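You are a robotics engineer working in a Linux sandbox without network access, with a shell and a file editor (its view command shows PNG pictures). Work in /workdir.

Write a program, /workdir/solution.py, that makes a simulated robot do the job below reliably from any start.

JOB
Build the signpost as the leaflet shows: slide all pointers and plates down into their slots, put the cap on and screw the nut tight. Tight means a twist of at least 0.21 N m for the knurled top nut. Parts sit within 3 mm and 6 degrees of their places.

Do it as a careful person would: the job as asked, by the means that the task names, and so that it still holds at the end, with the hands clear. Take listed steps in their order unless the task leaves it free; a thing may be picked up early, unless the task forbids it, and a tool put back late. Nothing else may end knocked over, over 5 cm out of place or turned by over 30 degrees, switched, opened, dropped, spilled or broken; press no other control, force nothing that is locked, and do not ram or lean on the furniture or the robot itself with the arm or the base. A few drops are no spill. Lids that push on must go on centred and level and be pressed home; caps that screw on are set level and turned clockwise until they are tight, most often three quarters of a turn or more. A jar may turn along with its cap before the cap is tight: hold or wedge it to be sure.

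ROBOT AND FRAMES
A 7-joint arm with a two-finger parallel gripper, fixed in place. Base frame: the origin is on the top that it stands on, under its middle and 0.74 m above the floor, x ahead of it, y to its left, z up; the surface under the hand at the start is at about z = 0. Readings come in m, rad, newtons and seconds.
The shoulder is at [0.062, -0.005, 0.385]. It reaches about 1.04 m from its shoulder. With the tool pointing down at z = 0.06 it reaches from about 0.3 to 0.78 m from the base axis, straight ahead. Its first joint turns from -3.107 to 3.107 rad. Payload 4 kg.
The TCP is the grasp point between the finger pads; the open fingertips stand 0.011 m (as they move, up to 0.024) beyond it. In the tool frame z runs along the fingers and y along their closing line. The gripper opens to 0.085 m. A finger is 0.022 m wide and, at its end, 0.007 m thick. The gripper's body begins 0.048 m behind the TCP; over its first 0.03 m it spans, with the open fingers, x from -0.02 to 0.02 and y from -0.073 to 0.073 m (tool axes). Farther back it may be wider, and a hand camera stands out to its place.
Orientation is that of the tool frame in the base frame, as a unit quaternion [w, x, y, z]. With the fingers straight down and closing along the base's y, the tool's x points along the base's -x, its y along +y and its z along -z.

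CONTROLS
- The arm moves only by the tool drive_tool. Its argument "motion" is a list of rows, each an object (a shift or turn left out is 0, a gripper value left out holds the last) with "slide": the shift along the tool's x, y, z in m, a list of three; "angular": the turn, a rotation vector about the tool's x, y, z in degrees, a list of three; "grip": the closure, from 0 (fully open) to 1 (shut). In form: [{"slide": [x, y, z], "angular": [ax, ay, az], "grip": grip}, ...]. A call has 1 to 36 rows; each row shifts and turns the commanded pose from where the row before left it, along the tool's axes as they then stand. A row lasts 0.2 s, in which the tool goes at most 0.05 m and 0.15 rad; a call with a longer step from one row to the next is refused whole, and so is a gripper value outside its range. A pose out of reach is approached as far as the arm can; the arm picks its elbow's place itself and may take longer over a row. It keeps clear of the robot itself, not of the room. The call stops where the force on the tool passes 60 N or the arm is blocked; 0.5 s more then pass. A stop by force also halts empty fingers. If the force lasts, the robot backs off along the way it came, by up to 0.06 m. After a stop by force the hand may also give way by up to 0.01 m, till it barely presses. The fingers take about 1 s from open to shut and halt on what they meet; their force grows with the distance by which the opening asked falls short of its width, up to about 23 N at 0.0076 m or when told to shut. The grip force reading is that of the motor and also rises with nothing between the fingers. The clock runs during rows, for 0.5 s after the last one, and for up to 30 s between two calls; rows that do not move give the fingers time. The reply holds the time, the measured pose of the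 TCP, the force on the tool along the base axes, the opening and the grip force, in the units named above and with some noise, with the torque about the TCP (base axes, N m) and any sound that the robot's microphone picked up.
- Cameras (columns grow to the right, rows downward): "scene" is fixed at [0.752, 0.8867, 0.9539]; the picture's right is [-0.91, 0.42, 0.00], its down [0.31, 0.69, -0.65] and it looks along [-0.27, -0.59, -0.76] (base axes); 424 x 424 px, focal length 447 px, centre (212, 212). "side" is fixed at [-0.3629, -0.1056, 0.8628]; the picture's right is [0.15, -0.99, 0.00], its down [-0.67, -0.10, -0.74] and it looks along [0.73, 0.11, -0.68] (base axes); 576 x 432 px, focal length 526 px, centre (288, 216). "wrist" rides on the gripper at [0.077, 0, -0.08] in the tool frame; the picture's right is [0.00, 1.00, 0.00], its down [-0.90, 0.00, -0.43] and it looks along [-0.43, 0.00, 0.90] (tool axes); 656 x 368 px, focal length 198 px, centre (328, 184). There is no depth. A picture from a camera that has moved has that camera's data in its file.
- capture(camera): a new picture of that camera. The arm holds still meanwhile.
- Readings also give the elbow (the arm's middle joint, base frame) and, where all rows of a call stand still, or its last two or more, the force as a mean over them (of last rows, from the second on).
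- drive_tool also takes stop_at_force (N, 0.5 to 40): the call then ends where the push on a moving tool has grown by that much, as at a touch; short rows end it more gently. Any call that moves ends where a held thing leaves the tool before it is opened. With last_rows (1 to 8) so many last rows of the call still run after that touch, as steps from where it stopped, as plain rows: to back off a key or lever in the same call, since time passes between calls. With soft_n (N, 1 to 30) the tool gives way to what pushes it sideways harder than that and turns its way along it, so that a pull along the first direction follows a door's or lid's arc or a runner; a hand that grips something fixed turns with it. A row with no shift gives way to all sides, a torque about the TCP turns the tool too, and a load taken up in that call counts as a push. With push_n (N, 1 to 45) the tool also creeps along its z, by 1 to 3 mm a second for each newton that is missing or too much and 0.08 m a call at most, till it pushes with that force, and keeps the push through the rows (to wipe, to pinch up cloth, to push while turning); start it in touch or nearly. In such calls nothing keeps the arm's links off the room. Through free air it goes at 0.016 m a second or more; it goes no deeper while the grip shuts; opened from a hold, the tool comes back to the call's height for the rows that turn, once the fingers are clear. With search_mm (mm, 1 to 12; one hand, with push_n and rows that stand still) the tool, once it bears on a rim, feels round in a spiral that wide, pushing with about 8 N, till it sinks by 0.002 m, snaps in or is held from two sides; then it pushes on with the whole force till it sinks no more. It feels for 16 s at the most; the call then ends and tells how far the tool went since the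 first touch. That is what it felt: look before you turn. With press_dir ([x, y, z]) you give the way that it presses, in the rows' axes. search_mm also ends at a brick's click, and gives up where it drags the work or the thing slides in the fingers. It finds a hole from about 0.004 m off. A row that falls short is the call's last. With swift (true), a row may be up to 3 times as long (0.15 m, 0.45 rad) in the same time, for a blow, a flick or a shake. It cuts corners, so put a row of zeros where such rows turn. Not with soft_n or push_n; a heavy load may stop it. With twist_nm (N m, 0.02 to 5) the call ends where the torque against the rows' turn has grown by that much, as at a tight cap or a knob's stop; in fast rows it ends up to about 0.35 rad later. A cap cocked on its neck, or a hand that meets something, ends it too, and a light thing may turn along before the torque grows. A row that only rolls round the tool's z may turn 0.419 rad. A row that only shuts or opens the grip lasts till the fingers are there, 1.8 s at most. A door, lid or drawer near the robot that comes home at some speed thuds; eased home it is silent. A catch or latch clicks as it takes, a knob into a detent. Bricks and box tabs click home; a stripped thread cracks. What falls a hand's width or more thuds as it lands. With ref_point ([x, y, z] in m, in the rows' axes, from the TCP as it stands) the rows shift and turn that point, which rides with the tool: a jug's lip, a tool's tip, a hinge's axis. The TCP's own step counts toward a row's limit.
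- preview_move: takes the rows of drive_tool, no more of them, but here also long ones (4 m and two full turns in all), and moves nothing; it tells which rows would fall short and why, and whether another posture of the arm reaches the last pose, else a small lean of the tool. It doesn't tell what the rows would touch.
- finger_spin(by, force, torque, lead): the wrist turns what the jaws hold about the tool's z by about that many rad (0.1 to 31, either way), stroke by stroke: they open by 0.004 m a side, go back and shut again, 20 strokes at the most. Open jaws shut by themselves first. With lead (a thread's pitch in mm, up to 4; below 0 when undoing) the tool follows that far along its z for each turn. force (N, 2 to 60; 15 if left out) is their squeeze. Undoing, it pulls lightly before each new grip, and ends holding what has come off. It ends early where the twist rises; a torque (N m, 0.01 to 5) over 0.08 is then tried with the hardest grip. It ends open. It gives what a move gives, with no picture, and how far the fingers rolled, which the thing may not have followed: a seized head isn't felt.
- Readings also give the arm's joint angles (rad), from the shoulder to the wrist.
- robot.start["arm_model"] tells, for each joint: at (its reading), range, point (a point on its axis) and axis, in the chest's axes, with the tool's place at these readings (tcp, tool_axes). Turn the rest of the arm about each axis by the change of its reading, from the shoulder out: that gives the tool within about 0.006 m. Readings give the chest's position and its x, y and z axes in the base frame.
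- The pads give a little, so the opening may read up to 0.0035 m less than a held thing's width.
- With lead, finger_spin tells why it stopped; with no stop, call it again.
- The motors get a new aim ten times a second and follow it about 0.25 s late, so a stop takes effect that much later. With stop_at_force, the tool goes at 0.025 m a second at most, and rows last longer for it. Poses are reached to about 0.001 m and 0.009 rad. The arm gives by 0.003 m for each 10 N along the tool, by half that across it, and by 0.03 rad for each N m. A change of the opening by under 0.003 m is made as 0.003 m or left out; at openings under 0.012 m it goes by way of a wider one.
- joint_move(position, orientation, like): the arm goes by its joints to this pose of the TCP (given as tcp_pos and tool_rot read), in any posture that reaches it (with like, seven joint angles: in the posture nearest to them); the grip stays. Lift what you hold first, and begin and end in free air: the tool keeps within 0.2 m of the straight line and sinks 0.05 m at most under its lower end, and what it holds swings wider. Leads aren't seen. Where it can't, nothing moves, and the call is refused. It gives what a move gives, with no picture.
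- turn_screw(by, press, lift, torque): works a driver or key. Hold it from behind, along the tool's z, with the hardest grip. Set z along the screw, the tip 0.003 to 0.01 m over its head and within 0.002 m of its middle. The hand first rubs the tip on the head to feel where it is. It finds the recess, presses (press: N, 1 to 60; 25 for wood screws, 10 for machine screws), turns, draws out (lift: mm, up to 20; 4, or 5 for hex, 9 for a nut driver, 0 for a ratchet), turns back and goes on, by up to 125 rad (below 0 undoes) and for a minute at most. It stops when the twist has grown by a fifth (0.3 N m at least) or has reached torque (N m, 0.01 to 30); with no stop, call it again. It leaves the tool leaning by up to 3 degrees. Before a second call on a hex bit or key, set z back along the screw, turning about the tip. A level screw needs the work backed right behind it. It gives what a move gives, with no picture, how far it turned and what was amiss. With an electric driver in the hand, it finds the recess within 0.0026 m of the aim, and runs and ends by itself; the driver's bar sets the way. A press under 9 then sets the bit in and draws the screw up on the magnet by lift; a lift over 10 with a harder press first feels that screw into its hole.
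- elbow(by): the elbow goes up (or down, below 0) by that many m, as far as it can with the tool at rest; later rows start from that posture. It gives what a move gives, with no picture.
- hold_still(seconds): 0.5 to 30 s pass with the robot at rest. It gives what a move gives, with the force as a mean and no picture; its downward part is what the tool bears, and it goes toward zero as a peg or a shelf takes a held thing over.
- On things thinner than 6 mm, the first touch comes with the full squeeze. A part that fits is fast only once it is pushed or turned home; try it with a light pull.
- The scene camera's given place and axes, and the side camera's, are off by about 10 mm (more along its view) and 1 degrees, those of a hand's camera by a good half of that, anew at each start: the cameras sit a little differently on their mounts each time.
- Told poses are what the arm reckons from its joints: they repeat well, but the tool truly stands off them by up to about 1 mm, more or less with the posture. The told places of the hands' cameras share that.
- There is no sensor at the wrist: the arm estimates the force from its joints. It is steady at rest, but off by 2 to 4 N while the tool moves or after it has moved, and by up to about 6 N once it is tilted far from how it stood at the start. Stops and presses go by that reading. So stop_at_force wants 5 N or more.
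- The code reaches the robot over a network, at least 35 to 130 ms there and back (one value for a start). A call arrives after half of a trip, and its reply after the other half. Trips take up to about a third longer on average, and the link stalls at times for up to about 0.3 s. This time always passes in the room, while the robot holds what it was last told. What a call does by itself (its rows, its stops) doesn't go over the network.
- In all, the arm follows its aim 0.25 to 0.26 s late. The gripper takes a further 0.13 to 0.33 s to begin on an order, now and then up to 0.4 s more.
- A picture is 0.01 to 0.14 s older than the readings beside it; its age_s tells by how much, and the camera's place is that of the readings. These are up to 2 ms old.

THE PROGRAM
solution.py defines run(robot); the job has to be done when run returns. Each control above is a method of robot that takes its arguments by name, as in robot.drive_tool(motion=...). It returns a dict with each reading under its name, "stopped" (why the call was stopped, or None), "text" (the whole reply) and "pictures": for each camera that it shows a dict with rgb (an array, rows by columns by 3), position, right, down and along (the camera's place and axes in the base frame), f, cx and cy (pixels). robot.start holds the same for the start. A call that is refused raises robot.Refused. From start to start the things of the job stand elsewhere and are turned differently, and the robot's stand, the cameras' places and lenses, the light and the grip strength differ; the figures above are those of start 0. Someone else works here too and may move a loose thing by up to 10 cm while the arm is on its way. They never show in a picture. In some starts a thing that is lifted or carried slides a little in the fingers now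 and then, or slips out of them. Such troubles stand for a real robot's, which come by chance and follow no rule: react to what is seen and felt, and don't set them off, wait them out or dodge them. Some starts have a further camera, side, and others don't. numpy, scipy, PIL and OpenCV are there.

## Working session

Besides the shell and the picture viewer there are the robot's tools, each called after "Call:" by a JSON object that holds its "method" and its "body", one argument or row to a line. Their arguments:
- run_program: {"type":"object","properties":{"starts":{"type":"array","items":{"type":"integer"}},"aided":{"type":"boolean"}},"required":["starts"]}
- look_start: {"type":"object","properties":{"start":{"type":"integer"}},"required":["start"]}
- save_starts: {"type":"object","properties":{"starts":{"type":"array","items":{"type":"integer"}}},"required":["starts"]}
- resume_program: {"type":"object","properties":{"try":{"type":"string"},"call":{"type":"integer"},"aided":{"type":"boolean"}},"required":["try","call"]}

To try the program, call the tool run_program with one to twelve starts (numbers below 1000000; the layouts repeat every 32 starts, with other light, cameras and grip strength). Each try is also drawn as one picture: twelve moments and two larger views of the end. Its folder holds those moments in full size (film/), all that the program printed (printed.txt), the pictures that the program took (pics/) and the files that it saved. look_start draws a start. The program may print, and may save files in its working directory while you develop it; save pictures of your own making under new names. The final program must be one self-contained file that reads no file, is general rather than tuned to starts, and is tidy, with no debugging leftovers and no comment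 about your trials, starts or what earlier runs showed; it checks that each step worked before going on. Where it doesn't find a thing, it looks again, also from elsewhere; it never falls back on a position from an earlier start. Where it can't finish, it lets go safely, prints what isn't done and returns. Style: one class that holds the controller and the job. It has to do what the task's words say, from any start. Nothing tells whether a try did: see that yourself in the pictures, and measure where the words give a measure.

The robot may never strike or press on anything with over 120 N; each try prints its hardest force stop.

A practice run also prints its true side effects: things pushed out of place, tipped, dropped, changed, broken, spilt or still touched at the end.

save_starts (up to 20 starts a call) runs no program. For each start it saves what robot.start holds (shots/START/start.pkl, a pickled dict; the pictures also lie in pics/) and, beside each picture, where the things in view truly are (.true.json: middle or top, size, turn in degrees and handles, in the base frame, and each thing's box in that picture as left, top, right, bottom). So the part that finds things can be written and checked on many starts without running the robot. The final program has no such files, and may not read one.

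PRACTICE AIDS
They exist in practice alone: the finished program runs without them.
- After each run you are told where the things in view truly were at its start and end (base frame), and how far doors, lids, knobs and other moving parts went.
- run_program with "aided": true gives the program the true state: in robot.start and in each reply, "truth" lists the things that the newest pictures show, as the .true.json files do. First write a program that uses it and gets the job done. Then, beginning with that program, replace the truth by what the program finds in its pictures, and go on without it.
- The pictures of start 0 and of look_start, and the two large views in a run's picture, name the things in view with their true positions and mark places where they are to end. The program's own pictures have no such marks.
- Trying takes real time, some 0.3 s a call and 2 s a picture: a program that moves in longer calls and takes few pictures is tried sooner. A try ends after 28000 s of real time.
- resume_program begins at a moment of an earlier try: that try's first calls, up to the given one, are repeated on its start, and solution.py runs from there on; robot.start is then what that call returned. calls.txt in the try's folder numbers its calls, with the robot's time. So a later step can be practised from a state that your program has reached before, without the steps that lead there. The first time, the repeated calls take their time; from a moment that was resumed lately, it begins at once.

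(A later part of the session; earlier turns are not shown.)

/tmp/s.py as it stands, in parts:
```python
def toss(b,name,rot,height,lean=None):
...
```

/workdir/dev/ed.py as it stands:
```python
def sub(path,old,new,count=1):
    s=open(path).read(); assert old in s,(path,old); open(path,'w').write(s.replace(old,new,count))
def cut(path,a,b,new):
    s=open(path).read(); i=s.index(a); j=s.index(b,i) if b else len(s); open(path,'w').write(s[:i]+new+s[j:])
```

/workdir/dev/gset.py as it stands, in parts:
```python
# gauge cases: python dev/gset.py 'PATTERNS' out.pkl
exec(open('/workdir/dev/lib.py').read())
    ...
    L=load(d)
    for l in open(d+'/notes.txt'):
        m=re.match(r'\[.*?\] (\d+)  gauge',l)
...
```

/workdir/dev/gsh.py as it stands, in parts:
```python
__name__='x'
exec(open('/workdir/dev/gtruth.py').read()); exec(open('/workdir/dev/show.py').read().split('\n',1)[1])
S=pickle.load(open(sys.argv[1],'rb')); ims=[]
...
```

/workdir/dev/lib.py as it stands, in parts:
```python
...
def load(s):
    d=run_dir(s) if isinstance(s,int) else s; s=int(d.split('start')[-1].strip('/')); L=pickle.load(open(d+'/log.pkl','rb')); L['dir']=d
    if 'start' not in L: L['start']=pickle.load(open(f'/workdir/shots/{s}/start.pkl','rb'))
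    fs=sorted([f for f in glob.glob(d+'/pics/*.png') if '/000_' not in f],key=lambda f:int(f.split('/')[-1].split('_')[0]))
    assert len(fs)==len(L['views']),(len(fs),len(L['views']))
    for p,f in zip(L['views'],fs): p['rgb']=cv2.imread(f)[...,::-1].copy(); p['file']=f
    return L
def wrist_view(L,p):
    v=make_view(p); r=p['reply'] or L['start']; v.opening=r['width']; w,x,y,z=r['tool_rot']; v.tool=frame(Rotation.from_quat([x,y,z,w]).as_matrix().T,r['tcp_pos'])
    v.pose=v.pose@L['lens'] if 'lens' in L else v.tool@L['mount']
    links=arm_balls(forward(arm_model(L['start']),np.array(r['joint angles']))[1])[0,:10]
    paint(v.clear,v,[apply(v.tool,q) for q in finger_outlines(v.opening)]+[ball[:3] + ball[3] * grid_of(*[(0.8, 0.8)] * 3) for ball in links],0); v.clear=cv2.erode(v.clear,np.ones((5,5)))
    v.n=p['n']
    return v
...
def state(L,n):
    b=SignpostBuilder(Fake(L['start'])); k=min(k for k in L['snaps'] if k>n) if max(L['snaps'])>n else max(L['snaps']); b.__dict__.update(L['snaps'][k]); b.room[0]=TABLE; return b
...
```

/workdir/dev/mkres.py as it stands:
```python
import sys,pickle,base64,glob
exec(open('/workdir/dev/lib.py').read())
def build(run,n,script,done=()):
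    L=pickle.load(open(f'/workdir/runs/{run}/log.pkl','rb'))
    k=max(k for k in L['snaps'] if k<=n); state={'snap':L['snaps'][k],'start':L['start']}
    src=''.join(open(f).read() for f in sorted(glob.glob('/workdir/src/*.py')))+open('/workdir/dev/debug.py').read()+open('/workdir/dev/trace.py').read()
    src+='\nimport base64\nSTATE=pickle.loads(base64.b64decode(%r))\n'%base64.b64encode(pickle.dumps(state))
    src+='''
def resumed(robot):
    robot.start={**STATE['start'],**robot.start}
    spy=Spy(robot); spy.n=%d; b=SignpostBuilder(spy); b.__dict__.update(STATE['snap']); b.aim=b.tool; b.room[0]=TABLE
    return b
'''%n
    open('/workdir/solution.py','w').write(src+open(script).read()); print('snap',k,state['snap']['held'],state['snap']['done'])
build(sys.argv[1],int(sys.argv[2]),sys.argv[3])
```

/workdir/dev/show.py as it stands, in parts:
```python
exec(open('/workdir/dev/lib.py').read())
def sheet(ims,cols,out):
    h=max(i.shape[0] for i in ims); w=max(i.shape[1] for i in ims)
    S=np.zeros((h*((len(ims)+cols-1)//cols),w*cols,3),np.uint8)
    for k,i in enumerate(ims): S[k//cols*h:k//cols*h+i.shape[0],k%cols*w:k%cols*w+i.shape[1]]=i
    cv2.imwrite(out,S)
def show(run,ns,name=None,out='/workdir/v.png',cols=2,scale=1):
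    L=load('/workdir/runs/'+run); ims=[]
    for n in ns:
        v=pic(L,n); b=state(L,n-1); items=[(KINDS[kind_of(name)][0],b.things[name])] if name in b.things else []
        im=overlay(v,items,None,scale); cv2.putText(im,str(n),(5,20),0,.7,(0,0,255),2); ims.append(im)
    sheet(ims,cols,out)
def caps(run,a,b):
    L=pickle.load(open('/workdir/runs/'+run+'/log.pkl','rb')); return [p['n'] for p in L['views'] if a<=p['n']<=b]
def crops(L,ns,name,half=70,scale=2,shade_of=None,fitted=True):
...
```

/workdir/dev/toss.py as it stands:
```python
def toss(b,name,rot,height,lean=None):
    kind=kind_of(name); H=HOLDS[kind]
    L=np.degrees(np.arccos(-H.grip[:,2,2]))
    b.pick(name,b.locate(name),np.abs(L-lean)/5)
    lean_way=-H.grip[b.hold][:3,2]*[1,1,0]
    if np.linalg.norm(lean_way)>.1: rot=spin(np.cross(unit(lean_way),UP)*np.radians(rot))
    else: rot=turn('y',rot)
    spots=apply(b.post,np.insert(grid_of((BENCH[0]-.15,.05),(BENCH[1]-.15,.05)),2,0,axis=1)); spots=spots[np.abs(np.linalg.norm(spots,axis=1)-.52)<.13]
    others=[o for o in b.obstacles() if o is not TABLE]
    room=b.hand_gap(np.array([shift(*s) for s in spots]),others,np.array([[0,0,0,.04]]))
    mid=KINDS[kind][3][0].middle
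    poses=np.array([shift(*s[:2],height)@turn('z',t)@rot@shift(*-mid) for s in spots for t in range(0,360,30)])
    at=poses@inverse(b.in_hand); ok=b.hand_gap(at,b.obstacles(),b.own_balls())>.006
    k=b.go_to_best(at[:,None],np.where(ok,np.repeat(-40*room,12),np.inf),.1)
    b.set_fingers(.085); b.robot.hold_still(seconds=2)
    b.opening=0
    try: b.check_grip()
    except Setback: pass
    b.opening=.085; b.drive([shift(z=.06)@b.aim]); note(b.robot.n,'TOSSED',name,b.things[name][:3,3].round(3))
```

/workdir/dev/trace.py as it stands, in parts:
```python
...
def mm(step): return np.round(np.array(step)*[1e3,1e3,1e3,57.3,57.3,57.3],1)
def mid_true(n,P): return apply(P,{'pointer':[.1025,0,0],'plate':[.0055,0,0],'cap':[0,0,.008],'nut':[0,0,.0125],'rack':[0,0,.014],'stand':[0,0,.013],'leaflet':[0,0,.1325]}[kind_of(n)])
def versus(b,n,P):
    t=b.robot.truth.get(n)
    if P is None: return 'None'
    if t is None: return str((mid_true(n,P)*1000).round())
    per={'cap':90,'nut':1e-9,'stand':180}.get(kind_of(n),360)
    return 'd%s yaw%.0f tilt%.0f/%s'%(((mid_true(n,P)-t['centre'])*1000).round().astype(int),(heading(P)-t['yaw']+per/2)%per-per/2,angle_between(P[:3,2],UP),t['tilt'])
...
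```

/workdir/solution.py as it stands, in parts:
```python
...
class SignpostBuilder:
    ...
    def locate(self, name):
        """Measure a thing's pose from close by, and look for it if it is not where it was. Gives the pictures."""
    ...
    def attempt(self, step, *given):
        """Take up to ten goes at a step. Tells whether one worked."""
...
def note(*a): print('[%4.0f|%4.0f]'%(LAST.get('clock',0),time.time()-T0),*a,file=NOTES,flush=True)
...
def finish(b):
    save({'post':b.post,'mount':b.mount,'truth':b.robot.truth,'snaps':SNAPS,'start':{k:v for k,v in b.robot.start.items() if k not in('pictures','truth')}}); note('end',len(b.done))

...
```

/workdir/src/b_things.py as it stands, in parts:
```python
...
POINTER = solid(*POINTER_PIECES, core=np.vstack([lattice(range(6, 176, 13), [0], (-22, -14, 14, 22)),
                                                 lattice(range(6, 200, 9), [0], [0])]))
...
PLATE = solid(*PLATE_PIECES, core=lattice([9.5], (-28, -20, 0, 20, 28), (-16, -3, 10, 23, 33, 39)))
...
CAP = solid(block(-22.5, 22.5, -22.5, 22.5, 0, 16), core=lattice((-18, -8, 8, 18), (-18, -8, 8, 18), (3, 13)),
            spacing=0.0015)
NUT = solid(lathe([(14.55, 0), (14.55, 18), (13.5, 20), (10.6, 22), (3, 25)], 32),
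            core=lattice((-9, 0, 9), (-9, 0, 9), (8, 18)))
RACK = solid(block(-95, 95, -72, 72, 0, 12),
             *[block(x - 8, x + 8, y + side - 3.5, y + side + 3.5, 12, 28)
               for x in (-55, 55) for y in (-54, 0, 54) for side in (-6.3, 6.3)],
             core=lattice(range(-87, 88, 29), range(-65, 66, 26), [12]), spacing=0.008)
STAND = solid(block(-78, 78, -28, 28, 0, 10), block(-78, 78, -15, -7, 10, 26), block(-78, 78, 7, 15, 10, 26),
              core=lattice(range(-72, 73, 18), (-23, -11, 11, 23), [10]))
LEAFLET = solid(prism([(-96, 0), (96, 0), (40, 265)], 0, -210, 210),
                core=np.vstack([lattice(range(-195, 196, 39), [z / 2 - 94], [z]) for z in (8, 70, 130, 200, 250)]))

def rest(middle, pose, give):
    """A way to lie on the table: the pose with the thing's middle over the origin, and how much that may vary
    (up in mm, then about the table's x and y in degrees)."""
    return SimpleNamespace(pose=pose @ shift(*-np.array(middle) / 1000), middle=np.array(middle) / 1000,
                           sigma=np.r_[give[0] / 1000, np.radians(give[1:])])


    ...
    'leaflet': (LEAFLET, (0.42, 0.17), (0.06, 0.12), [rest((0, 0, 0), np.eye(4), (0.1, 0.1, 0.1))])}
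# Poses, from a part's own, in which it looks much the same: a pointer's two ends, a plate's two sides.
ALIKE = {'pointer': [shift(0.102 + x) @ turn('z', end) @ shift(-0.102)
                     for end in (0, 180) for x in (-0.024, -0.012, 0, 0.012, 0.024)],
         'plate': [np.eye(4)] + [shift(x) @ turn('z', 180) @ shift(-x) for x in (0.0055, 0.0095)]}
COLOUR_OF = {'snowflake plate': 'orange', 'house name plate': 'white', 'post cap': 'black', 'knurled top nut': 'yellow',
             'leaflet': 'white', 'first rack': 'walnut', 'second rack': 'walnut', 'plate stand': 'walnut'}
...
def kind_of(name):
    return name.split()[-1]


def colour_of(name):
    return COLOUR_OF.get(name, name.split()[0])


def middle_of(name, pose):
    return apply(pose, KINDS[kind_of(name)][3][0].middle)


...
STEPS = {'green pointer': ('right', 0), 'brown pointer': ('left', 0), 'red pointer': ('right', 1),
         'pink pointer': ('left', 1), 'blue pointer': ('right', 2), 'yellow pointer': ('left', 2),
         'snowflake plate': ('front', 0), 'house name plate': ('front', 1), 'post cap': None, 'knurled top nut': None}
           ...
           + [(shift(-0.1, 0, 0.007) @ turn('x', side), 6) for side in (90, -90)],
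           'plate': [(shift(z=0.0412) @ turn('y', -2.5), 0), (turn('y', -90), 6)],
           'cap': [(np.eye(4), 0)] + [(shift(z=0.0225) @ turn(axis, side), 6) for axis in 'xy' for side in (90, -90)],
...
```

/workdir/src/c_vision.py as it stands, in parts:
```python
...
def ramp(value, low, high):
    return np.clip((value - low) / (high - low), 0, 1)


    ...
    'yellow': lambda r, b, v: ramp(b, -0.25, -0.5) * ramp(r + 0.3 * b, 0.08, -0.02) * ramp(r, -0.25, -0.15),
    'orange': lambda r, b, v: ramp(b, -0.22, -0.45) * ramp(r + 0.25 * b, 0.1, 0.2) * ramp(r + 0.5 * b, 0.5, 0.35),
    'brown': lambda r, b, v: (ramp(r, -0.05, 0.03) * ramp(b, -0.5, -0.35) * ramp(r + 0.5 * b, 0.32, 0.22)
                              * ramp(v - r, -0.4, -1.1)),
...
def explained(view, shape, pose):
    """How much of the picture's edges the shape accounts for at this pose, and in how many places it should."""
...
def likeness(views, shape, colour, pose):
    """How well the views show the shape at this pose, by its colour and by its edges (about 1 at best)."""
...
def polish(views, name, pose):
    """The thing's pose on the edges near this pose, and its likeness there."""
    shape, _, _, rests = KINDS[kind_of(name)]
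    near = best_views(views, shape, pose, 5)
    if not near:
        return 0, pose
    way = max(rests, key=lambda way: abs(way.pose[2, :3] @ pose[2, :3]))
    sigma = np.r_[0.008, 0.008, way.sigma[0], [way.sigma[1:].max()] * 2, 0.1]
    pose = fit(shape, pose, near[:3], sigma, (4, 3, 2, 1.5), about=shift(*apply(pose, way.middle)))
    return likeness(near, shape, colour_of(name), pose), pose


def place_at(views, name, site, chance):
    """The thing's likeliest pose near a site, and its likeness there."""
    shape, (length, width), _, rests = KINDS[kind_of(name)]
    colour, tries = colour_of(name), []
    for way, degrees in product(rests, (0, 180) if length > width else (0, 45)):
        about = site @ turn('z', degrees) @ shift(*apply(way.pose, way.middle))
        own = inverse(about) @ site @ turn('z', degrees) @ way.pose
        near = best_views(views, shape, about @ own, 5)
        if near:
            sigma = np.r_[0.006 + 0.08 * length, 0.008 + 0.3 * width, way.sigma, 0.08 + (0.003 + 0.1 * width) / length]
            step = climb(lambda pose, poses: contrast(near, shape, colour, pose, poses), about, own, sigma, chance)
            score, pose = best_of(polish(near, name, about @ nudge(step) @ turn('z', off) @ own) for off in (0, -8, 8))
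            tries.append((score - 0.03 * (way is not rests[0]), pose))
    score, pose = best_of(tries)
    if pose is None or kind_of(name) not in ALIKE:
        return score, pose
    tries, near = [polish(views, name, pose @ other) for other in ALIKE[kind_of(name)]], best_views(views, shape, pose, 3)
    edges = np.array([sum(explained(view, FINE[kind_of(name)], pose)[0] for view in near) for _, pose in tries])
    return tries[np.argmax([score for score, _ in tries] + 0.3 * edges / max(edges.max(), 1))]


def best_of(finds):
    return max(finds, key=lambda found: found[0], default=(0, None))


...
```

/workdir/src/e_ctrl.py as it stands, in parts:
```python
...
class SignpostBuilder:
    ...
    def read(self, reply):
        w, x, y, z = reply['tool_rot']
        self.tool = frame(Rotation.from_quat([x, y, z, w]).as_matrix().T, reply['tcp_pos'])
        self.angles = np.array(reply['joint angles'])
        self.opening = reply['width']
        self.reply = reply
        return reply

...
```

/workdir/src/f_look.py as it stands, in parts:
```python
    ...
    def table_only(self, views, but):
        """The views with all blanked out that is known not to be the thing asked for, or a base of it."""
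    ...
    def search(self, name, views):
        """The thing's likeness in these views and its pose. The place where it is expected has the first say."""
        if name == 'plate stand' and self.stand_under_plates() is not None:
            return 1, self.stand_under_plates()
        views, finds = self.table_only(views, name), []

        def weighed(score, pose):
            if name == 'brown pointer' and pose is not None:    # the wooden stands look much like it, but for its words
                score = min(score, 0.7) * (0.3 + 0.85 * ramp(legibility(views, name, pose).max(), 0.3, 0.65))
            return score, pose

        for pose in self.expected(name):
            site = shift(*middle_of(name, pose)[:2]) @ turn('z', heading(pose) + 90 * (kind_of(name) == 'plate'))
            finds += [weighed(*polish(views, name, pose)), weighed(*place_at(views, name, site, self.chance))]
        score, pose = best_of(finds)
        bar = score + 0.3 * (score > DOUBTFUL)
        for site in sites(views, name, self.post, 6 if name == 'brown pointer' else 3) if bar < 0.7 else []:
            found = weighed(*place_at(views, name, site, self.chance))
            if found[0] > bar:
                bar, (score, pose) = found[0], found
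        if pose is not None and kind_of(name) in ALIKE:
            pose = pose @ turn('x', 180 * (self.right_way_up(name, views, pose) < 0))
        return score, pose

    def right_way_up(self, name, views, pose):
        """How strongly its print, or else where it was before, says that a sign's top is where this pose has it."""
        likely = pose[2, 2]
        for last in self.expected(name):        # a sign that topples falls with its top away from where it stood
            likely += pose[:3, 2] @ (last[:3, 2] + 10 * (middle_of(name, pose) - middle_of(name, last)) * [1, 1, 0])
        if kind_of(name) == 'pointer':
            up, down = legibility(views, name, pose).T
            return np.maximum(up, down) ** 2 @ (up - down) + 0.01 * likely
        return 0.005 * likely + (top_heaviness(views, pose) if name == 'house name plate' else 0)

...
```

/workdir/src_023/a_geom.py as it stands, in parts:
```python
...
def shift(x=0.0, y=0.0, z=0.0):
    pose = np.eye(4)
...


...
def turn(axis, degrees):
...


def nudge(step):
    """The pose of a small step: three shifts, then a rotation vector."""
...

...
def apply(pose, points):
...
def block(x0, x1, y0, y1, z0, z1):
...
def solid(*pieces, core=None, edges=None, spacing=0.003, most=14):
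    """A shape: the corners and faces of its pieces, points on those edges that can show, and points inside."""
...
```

View /workdir/v.png

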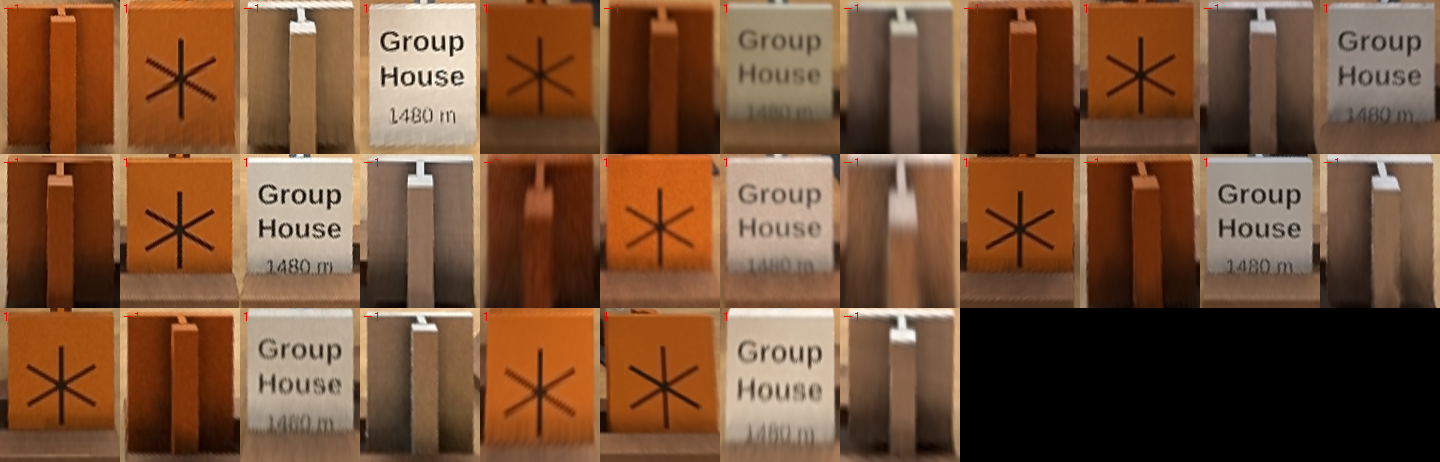

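```bash
cd /workdir && export OMP_NUM_THREADS=1 && ls runs/025_start2/pics | head -4 && python - <<'EOF'
exec(open('dev/ed.py').read())
sub('dev/lib.py',"    assert len(fs)==len(L['views'])","    fs=fs[len(fs)-len(L['views']):] if len(fs)-len(L['views']) in (1,2,3) else fs\n    assert len(fs)==len(L['views'])")
sub('src/b_things.py',"turn('y', -2.5), 0)","turn('y', 1.5), 0)")
exec(open('/workdir/dev/show.py').read())
L=load('/workdir/runs/025_start2')
ims=crops(L,caps('025_start2',74,84),'post cap',45,3,fitted=False)+crops(L,caps('025_start2',85,94),'knurled top nut',45,3,fitted=False)
ims+=crops(L,caps('025_start2',116,133)+caps('025_start2',188,200),'snowflake plate',67,2,'orange',False)[:18]
sheet(ims,6,'/workdir/v.png')
EOF
```

```text
044_wrist.json
044_wrist.png
047_wrist.json
047_wrist.png
117 [ 0.2  -0.11 -0.05]
119 [ 0.13 -0.05 -0.19]
121 [ 0.25 -0.2  -0.16]
123 [ 0.08 -0.07 -0.56]
126 [ 0.06 -0.06 -0.46]
128 [ 0.1  -1.19 -0.25]
131 [ 0.34 -0.44 -0.33]
133 [ 0.25 -0.2  -0.16]
190 [ 0.28 -0.33 -0.22]
192 [ 0.35 -0.48 -0.3 ]
194 [ 0.29 -0.3  -0.25]
196 [ 0.31 -0.42 -0.22]
198 [ 0.33 -0.42 -0.34]
200 [ 0.34 -0.46 -0.27]
```

View /workdir/v.png

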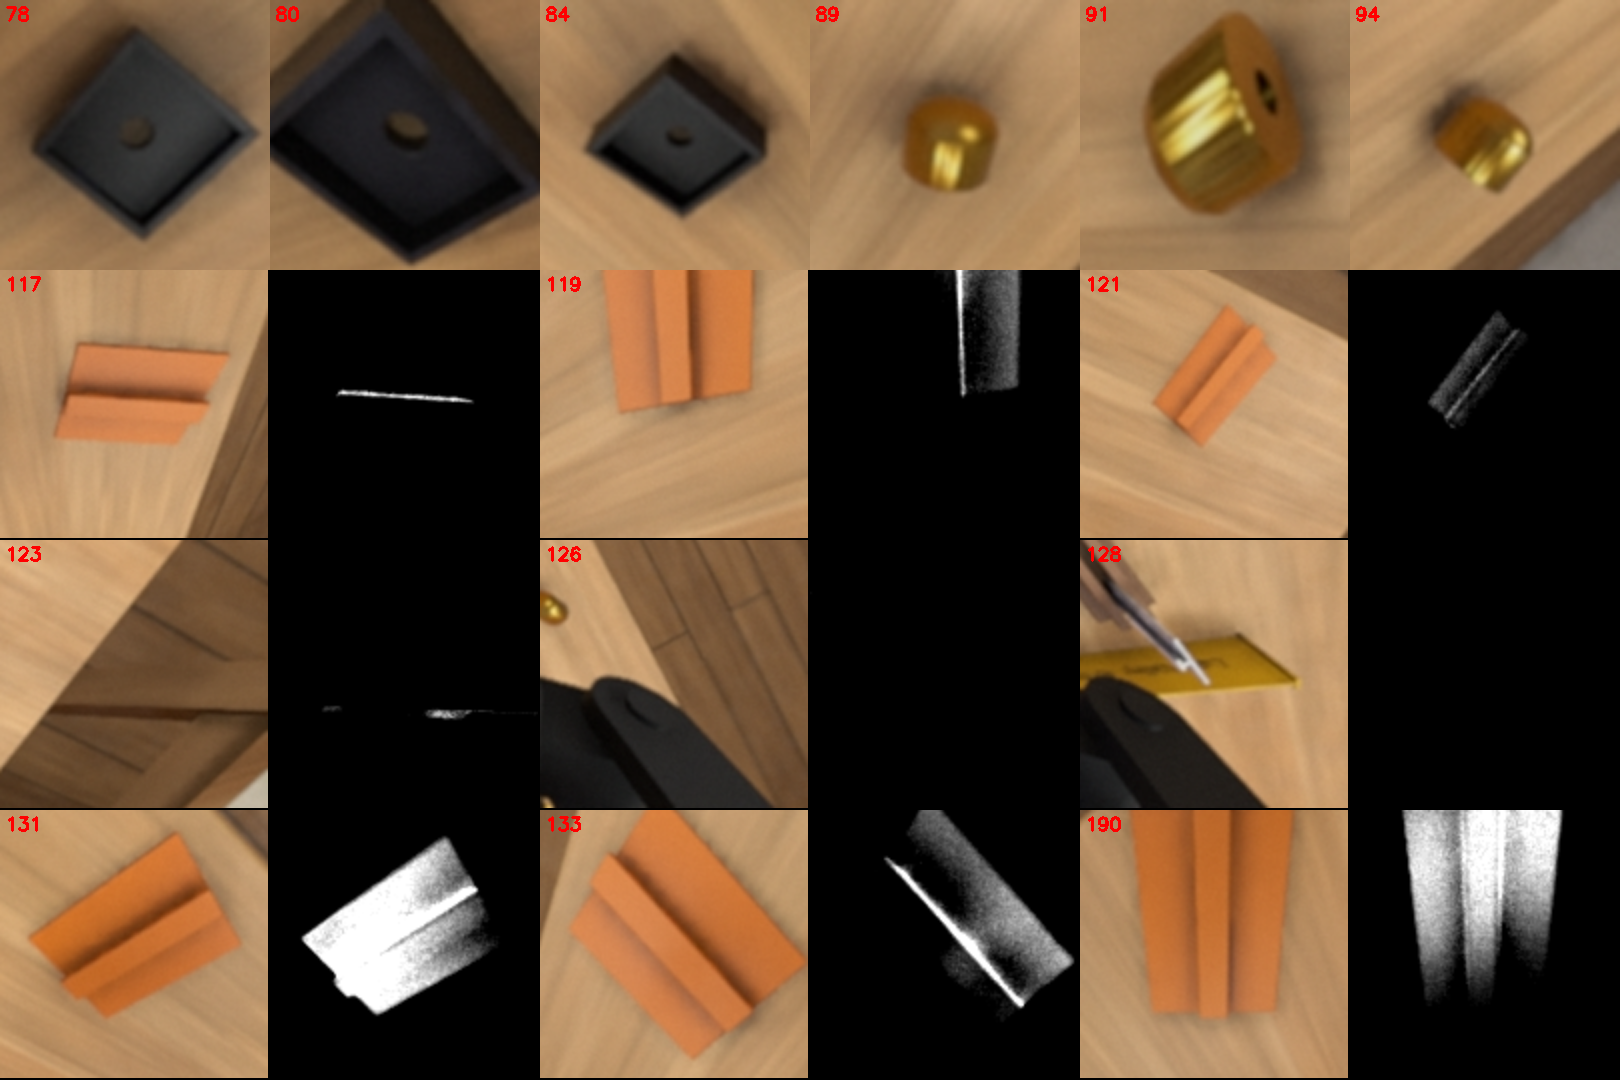

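```bash
cd /workdir && export OMP_NUM_THREADS=1 OPENBLAS_NUM_THREADS=1 && python - <<'EOF'
exec(open('dev/ed.py').read())
T='src/b_things.py'; V='src/c_vision.py'; F='src/f_look.py'
cut(T,'def rest(middle','# Poses, from a part','''def rest(middle, pose, give, headings=(0, 180)):
    """A way to lie on the table: the pose with the thing's middle over the origin, how much that may vary
    (up in mm, then about the table's x and y in degrees), and the headings to try it in."""
    return SimpleNamespace(pose=pose @ shift(*-np.array(middle) / 1000), middle=np.array(middle) / 1000,
                           sigma=np.r_[give[0] / 1000, np.radians(give[1:])], headings=headings)


# Per kind: its shape, its length and width from above (m), the heights where it shows, and its ways to lie.
KINDS = {
    'pointer': (POINTER, (0.2, 0.025), (0.012, 0.03, 0.048),
                [rest((102, 0, 0), shift(z=0.033), (7, 1.5, 4)),
                 rest((102, 0, 0), shift(z=0.01) @ turn('x', 90), (7, 10, 5))]),
    'plate': (PLATE, (0.06, 0.02), (0.01, 0.04, 0.06, 0.08),
              [rest((5.5, 0, 0), shift(z=0.049) @ turn('z', 90), (4, 2, 1)),
               rest((5.5, 0, 0), shift(z=0.008) @ turn('y', -90), (4, 8, 8), range(0, 180, 30))]),
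    'cap': (CAP, (0.04, 0.04), (0.008, 0.016),
            [rest((0, 0, 8), shift(z=0.009), (3, 2, 2), (0, 30, 60)),
             rest((0, 0, 8), shift(z=0.023) @ turn('x', 90), (3, 2, 2), range(0, 180, 30))]),
    'nut': (NUT, (0.025, 0.025), (0.012,),
            [rest((0, 0, 12), shift(z=0.013), (3, 0.1, 0.1), [0]),
             rest((0, 0, 12), shift(z=0.015) @ turn('x', 90), (3, 0.1, 0.1), range(0, 360, 45))]),
    'rack': (RACK, (0.19, 0.144), (0.012,), [rest((0, 0, 0), np.eye(4), (0.1, 0.1, 0.1))]),
    'stand': (STAND, (0.156, 0.056), (0.01, 0.02), [rest((0, 0, 0), np.eye(4), (0.1, 0.1, 0.1))]),
    'leaflet': (LEAFLET, (0.42, 0.17), (0.06, 0.12), [rest((0, 0, 0), np.eye(4), (0.1, 0.1, 0.1))])}
''')
sub(T,"""NUT = solid(""","""CAP_RIM = solid(block(-22.5, 22.5, -22.5, 22.5, 0, 16), edges=block(-19.5, 19.5, -19.5, 19.5, 0, 1)[1][:4], spacing=0.0015)
NUT = solid(""")
sub(V,"""    'orange': lambda r, b, v: ramp(b, -0.22, -0.45) * ramp(r + 0.25 * b, 0.1, 0.2) * ramp(r + 0.5 * b, 0.5, 0.35),
""","""    'orange': lambda r, b, v: (ramp(b - 0.35 * ramp(v, -0.7, 0), -0.22, -0.45) * ramp(r + 0.25 * b, 0.1, 0.2)
                               * ramp(r + 0.5 * b, 0.5, 0.35)),
""")
sub(V,"for way, degrees in product(rests, (0, 180) if length > width else (0, 45)):","for way, degrees in [(way, degrees) for way in rests for degrees in way.headings]:")
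sub(V,"""    return likeness(near, shape, colour_of(name), pose), pose
""","""    sunk = max(0, -0.003 - apply(pose, np.vstack(shape.corners))[:, 2].min())
    return likeness(near, shape, colour_of(name), pose) - 25 * sunk - 0.04 * (way is not rests[0]), pose
""")
sub(V,"""            score, pose = best_of(polish(near, name, about @ nudge(step) @ turn('z', off) @ own) for off in (0, -8, 8))
            tries.append((score - 0.03 * (way is not rests[0]), pose))
""","""            tries += [polish(near, name, about @ nudge(step) @ turn('z', off) @ own) for off in (0, -8, 8)]
""")
sub(T,"def middle_of(name, pose):","""def turned_over(name, pose):
    middle = KINDS[kind_of(name)][3][0].middle
    return pose @ shift(*middle) @ turn('x', 180) @ shift(*-middle)


def middle_of(name, pose):""")
sub(F,"""        if pose is not None and kind_of(name) in ALIKE:
            pose = pose @ turn('x', 180 * (self.right_way_up(name, views, pose) < 0))
""","""        if pose is not None and kind_of(name) in ('pointer', 'plate', 'cap') and self.right_way_up(name, views, pose) < 0:
            pose = turned_over(name, pose)
""")
sub(F,"""        return 0.005 * likely +""","""        if kind_of(name) == 'cap':
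            rims = [explained(view, CAP_RIM, pose)[0] - explained(view, CAP_RIM, turned_over(name, pose))[0]
                    for view in views if np.linalg.norm(view.pose[:3, 3] - pose[:3, 3]) < 0.33]
            return sum(rims) + 3 * likely
        return 0.005 * likely +""")
sub(F,"How strongly its print, or else where it was before, says that a sign's top is where this pose has it.","How strongly its looks, or else where it was before, say that a part's top is where this pose has it.")
EOF
cat > dev/lev4.py <<'EOF'
# re-run the search at each logged locate of these kinds: python dev/lev4.py 'PATTERNS' kinds part
exec(open('/workdir/dev/lib.py').read()); import re
src=open('/workdir/dev/trace.py').read(); exec(src[src.index('def mid_true'):src.index('def hs')])
cases=[]
for d in sorted(sum((glob.glob('/workdir/runs/'+p) for p in sys.argv[1].split()),[])):
    for l in open(d+'/notes.txt'):
        m=re.match(r'\[.*?\] (\d+) (?:locate )?([a-z ]+?) (d\[|\{)',l)
        if m and m.group(2) in STEPS and kind_of(m.group(2)) in sys.argv[2]: cases.append((d,int(m.group(1)),m.group(2)))
L={'dir':None}
for d,n,name in cases[int(sys.argv[3])::2]:
    if L['dir']!=d: L=load(d)
    ps=[p for p in L['views'] if p['n']<=n][-2:]; b=state(L,ps[0]['n']-1); L['mount']=b.mount; vs=[wrist_view(L,p) for p in ps]
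    b.robot.truth={t['name']:t for p in ps for t in p['truth'] or []}; t0=time.time()
    sc,P=b.search(name,vs); extra=''
    if P is not None:
        extra='up %.2f'%b.right_way_up(name,b.table_only(vs,name),P)
        if kind_of(name) in('cap','nut'):
            K=KINDS[kind_of(name)]; other=[r for r in K[3] if abs(r.pose[2,:3]@P[2,:3])<.7][0]
            extra+=' other %.2f'%max(polish(vs,name,shift(*middle_of(name,P)[:2])@turn('z',h)@other.pose)[0] for h in range(0,360,30))
    print(d[14:],n,name[:6],'%.2f'%sc,versus(b,name,P),extra,'%.0fs'%(time.time()-t0),flush=True)
EOF
(python dev/lev4.py '025* 023* 021*' cap,nut 0 > /tmp/a0 & python dev/lev4.py '025* 023* 021*' cap,nut 1 > /tmp/a1; wait); cat /tmp/a0 /tmp/a1 | sort -k3,3 -s
```

```text
021_start0 420 knurle 0.86 d[1 0 0] yaw0 tilt0/0 up 0.01 other 0.74 1s
021_start7 414 knurle 0.79 d[-1  0 -1] yaw0 tilt0/0 up 0.01 other 0.63 1s
021_start8 94 knurle 0.86 d[ 0  0 -1] yaw-0 tilt0/0 up 0.01 other 0.63 1s
021_start8 400 knurle 0.84 d[ 0  0 -1] yaw0 tilt0/0 up 0.01 other 0.73 1s
023_start1 431 knurle 0.81 d[ 0 -1 -1] yaw0 tilt0/0 up 0.01 other 0.63 1s
023_start12 481 knurle 0.84 d[0 0 0] yaw-0 tilt0/0 up 0.01 other 0.71 1s
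023_start13 437 knurle 0.83 d[0 0 0] yaw-0 tilt0/0 up 0.01 other 0.75 1s
023_start3 35 knurle 0.86 d[ 0  0 -1] yaw0 tilt0/0 up 0.01 other 0.70 1s
023_start3 605 knurle 0.87 d[ 0  0 -1] yaw-0 tilt0/0 up 0.01 other 0.77 1s
023_start4 411 knurle 0.80 d[ 1  1 -1] yaw-0 tilt0/0 up 0.01 other 0.67 1s
023_start5 497 knurle 0.83 d[ 0  0 -1] yaw-0 tilt0/0 up 0.01 other 0.69 1s
023_start5 543 knurle 0.78 d[-1  0 -2] yaw0 tilt0/0 up 0.01 other 0.65 1s
023_start9 498 knurle 0.79 d[0 0 1] yaw0 tilt0/0 up 0.01 other 0.70 1s
021_start0 407 knurle 0.84 d[ 0  0 -1] yaw0 tilt0/0 up 0.01 other 0.72 1s
021_start7 436 knurle 0.83 d[-1  0 -1] yaw-0 tilt0/0 up 0.01 other 0.67 1s
021_start8 413 knurle 0.80 d[ 1 -1 -1] yaw-0 tilt0/0 up 0.01 other 0.70 1s
023_start12 500 knurle 0.79 d[ 0  0 -1] yaw0 tilt0/0 up 0.01 other 0.66 1s
023_start13 423 knurle 0.84 d[ 0  0 -1] yaw0 tilt0/0 up 0.01 other 0.70 1s
023_start19 47 knurle 0.81 d[ 0 -1  0] yaw0 tilt0/0 up 0.01 other 0.67 1s
023_start2 423 knurle 0.79 d[ 0  1 -1] yaw-0 tilt0/0 up 0.01 other 0.69 1s
023_start5 522 knurle 0.81 d[-1  0 -1] yaw-0 tilt0/0 up 0.01 other 0.69 1s
023_start9 523 knurle 0.82 d[ 0 -1 -1] yaw-0 tilt0/0 up 0.01 other 0.69 1s
025_start2 59 knurle 0.80 d[0 1 0] yaw0 tilt0/0 up 0.01 other 0.70 1s
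025_start2 94 knurle 0.71 d[0 1 1] yaw-0 tilt90/90 up -0.00 other 0.66 2s
021_start0 364 post c 0.84 d[0 0 0] yaw-1 tilt0/0 up 15.34 other 0.34 1s
023_start1 375 post c 0.89 d[ 0  0 -1] yaw0 tilt1/0 up 17.98 other 0.28 1s
023_start13 378 post c 0.85 d[0 0 0] yaw0 tilt1/0 up 21.86 other 0.37 1s
023_start2 375 post c 0.85 d[ 0 -1 -2] yaw-0 tilt0/0 up 18.47 other 0.38 1s
025_start2 37 post c 0.88 d[ 0  0 -1] yaw1 tilt0/0 up 18.03 other 0.31 1s
025_start2 84 post c 0.72 d[0 1 0] yaw0 tilt179/180 up 40.13 other 0.21 1s
021_start7 374 post c 0.85 d[-1  1  0] yaw-0 tilt2/0 up 20.55 other 0.31 1s
021_start8 353 post c 0.86 d[1 0 0] yaw0 tilt1/0 up 23.96 other 0.35 1s
023_start1 388 post c 0.84 d[ 0 -1 -1] yaw-0 tilt1/0 up 22.32 other 0.33 1s
023_start12 431 post c 0.85 d[0 0 0] yaw0 tilt1/0 up 13.52 other 0.28 1s
023_start3 561 post c 0.91 d[0 0 0] yaw0 tilt2/0 up 22.08 other 0.37 1s
023_start4 369 post c 0.86 d[0 1 0] yaw0 tilt0/0 up 25.58 other 0.31 1s
023_start5 455 post c 0.87 d[-1  0 -1] yaw1 tilt1/0 up 15.92 other 0.34 1s
023_start9 427 post c 0.84 d[-1  0  0] yaw-0 tilt1/0 up 14.91 other 0.33 1s
```

```bash
cd /workdir && export OMP_NUM_THREADS=1 OPENBLAS_NUM_THREADS=1 && sed -n '1,3p;92,97p' runs/025_start2/calls.txt | cut -c1-120; (python dev/lev4.py '025* 023*' plate 0 > /tmp/a0 & python dev/lev4.py '025* 023*' plate 1 > /tmp/a1; wait); cat /tmp/a0 /tmp/a1 | sort -k3,3 -s
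```

```text
1 0.1 s capture
2 0.1 s capture
3 2.1 s joint_move
92 219.6 s joint_move
93 222.6 s joint_move
94 222.7 s capture
95 226.8 s joint_move
96 230.5 s joint_move
97 230.6 s capture
023_start12 42 house  0.55 d[0 0 0] yaw-0 tilt1/0 up 0.33 1s
023_start12 393 house  0.59 d[1 0 0] yaw0 tilt1/0 up 0.36 1s
023_start5 35 house  0.58 d[0 1 0] yaw0 tilt1/0 up 0.16 1s
023_start5 415 house  0.56 d[0 0 0] yaw0 tilt0/0 up 0.15 1s
025_start2 316 house  0.72 d[0 0 0] yaw1 tilt1/0 up 0.11 1s
023_start1 92 house  0.63 d[ 1 -1 -1] yaw-0 tilt2/0 up 0.41 1s
023_start1 340 house  0.62 d[ 0  0 -1] yaw0 tilt0/0 up 0.47 1s
023_start13 40 house  0.62 d[1 0 0] yaw-0 tilt1/0 up 0.29 1s
023_start13 344 house  0.58 d[1 0 0] yaw0 tilt0/0 up 0.29 1s
023_start19 556 house  0.62 d[-1 -1  1] yaw0 tilt0/0 up 0.25 1s
023_start2 335 house  0.73 d[1 0 0] yaw1 tilt1/0 up 0.11 1s
023_start3 524 house  0.63 d[0 0 0] yaw-0 tilt0/0 up 0.27 1s
023_start4 332 house  0.65 d[1 0 0] yaw-0 tilt1/0 up 0.41 1s
023_start9 38 house  0.53 d[-1 -1  0] yaw-1 tilt2/0 up 0.12 1s
023_start9 389 house  0.64 d[-1 -1  0] yaw-0 tilt1/0 up 0.14 1s
025_start2 336 house  0.87 d[0 1 0] yaw-135 tilt91/90 up 0.18 1s
023_start1 71 snowfl 0.79 d[ 1 -1 -1] yaw-0 tilt0/0 up 0.01 1s
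023_start1 301 snowfl 0.83 d[ 0  0 -1] yaw0 tilt0/0 up 0.01 1s
023_start13 308 snowfl 0.81 d[0 0 0] yaw0 tilt0/0 up 0.01 1s
023_start19 520 snowfl 0.78 d[-2  0  1] yaw-0 tilt2/0 up 0.01 1s
023_start2 299 snowfl 0.77 d[1 0 0] yaw1 tilt1/0 up 0.01 1s
023_start3 486 snowfl 0.81 d[ 0 -1 -1] yaw-1 tilt1/0 up 0.01 1s
023_start4 300 snowfl 0.82 d[0 0 0] yaw-0 tilt1/0 up 0.01 1s
023_start9 353 snowfl 0.66 d[-1 -1 -1] yaw-0 tilt0/0 up 0.01 1s
025_start2 100 snowfl 0.80 d[1 0 0] yaw1 tilt1/0 up 0.01 1s
025_start2 165 snowfl 0.67 d[ 1  0 -1] yaw-28 tilt90/90 up 0.00 1s
025_start2 248 snowfl 0.61 d[ 0  0 -2] yaw144 tilt90/90 up 0.00 1s
023_start12 358 snowfl 0.80 d[2 1 0] yaw-0 tilt1/0 up 0.01 1s
023_start5 355 snowfl 0.79 d[-1  0  0] yaw-0 tilt1/0 up 0.01 1s
025_start2 133 snowfl 0.69 d[0 1 0] yaw147 tilt89/90 up 0.01 1s
025_start2 200 snowfl 0.67 d[1 0 0] yaw14 tilt88/90 up 0.00 1s
025_start2 276 snowfl 0.82 d[0 1 0] yaw1 tilt0/0 up 0.01 1s
```

```bash
cd /workdir && cat > dev/t1.py <<'EOF'
def run(robot):
    b=resumed(robot)
    try:
        b.attempt(b.build,'snowflake plate')
        n='house name plate'
        toss(b,n,20,.08,0)
        b.locate(n); b.things[n]=turned_over(n,b.things[n])
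        for n in ('house name plate','post cap','knurled top nut'): b.attempt(b.build,n)
    except Exception: note(traceback.format_exc())
    finally: finish(b)
EOF
cat dev/toss.py dev/t1.py > /tmp/s.py; python dev/mkres.py 025_start2 94 /tmp/s.py && python -m py_compile solution.py
```

```text
snap 93 None []
```

Call:
{"method": "resume_program", "body": {
  "try": "025_start2",
  "call": 94,
  "aided": true
}}

```text
start 2: the program ran to its end; ended at 1576 s after 868 calls; force stops 0; side effects: none; picture: runs/026_start2/film.png
truly, at the start (base frame, m): yellow pointer middle [0.407, 0.132, 0.028], turned 173.0 degrees; pink pointer middle [0.226, -0.003, 0.04], turned -73.0 degrees; brown pointer middle [0.219, 0.216, 0.028], turned 119.0 degrees; blue pointer middle [0.239, 0.606, 0.028], turned -165.0 degrees; red pointer middle [0.4, 0.774, 0.04], turned 89.0 degrees; green pointer middle [0.156, 0.763, 0.028], turned 59.0 degrees; snowflake plate middle [0.391, 0.317, 0.051], turned 12.0 degrees; house name plate middle [0.41, 0.229, 0.051], turned 12.0 degrees; post cap middle [0.226, 0.512, 0.008], turned -67.0 degrees; knurled top nut middle [0.408, 0.483, 0.013], turned -33.0 degrees
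truly, at the end (base frame, m): yellow pointer middle [0.407, 0.132, 0.028], turned 173.0 degrees; pink pointer middle [0.226, -0.003, 0.04], turned -73.0 degrees; brown pointer middle [0.219, 0.216, 0.028], turned 119.0 degrees; blue pointer middle [0.239, 0.606, 0.028], turned -165.0 degrees; red pointer middle [0.4, 0.774, 0.04], turned 89.0 degrees; green pointer middle [0.156, 0.763, 0.028], turned 59.0 degrees; snowflake plate middle [0.278, 0.4, 0.091], turned 0.0 degrees; house name plate middle [0.277, 0.4, 0.174], turned 0.0 degrees; post cap middle [0.26, 0.4, 0.225], turned 0.0 degrees; knurled top nut middle [0.453, 0.305, 0.015], turned 115.0 degrees; plate stand middle [0.401, 0.273, 0.013], turned 102.0 degrees; pointer stand middle [0.344, 0.763, 0.014], turned 89.0 degrees
```

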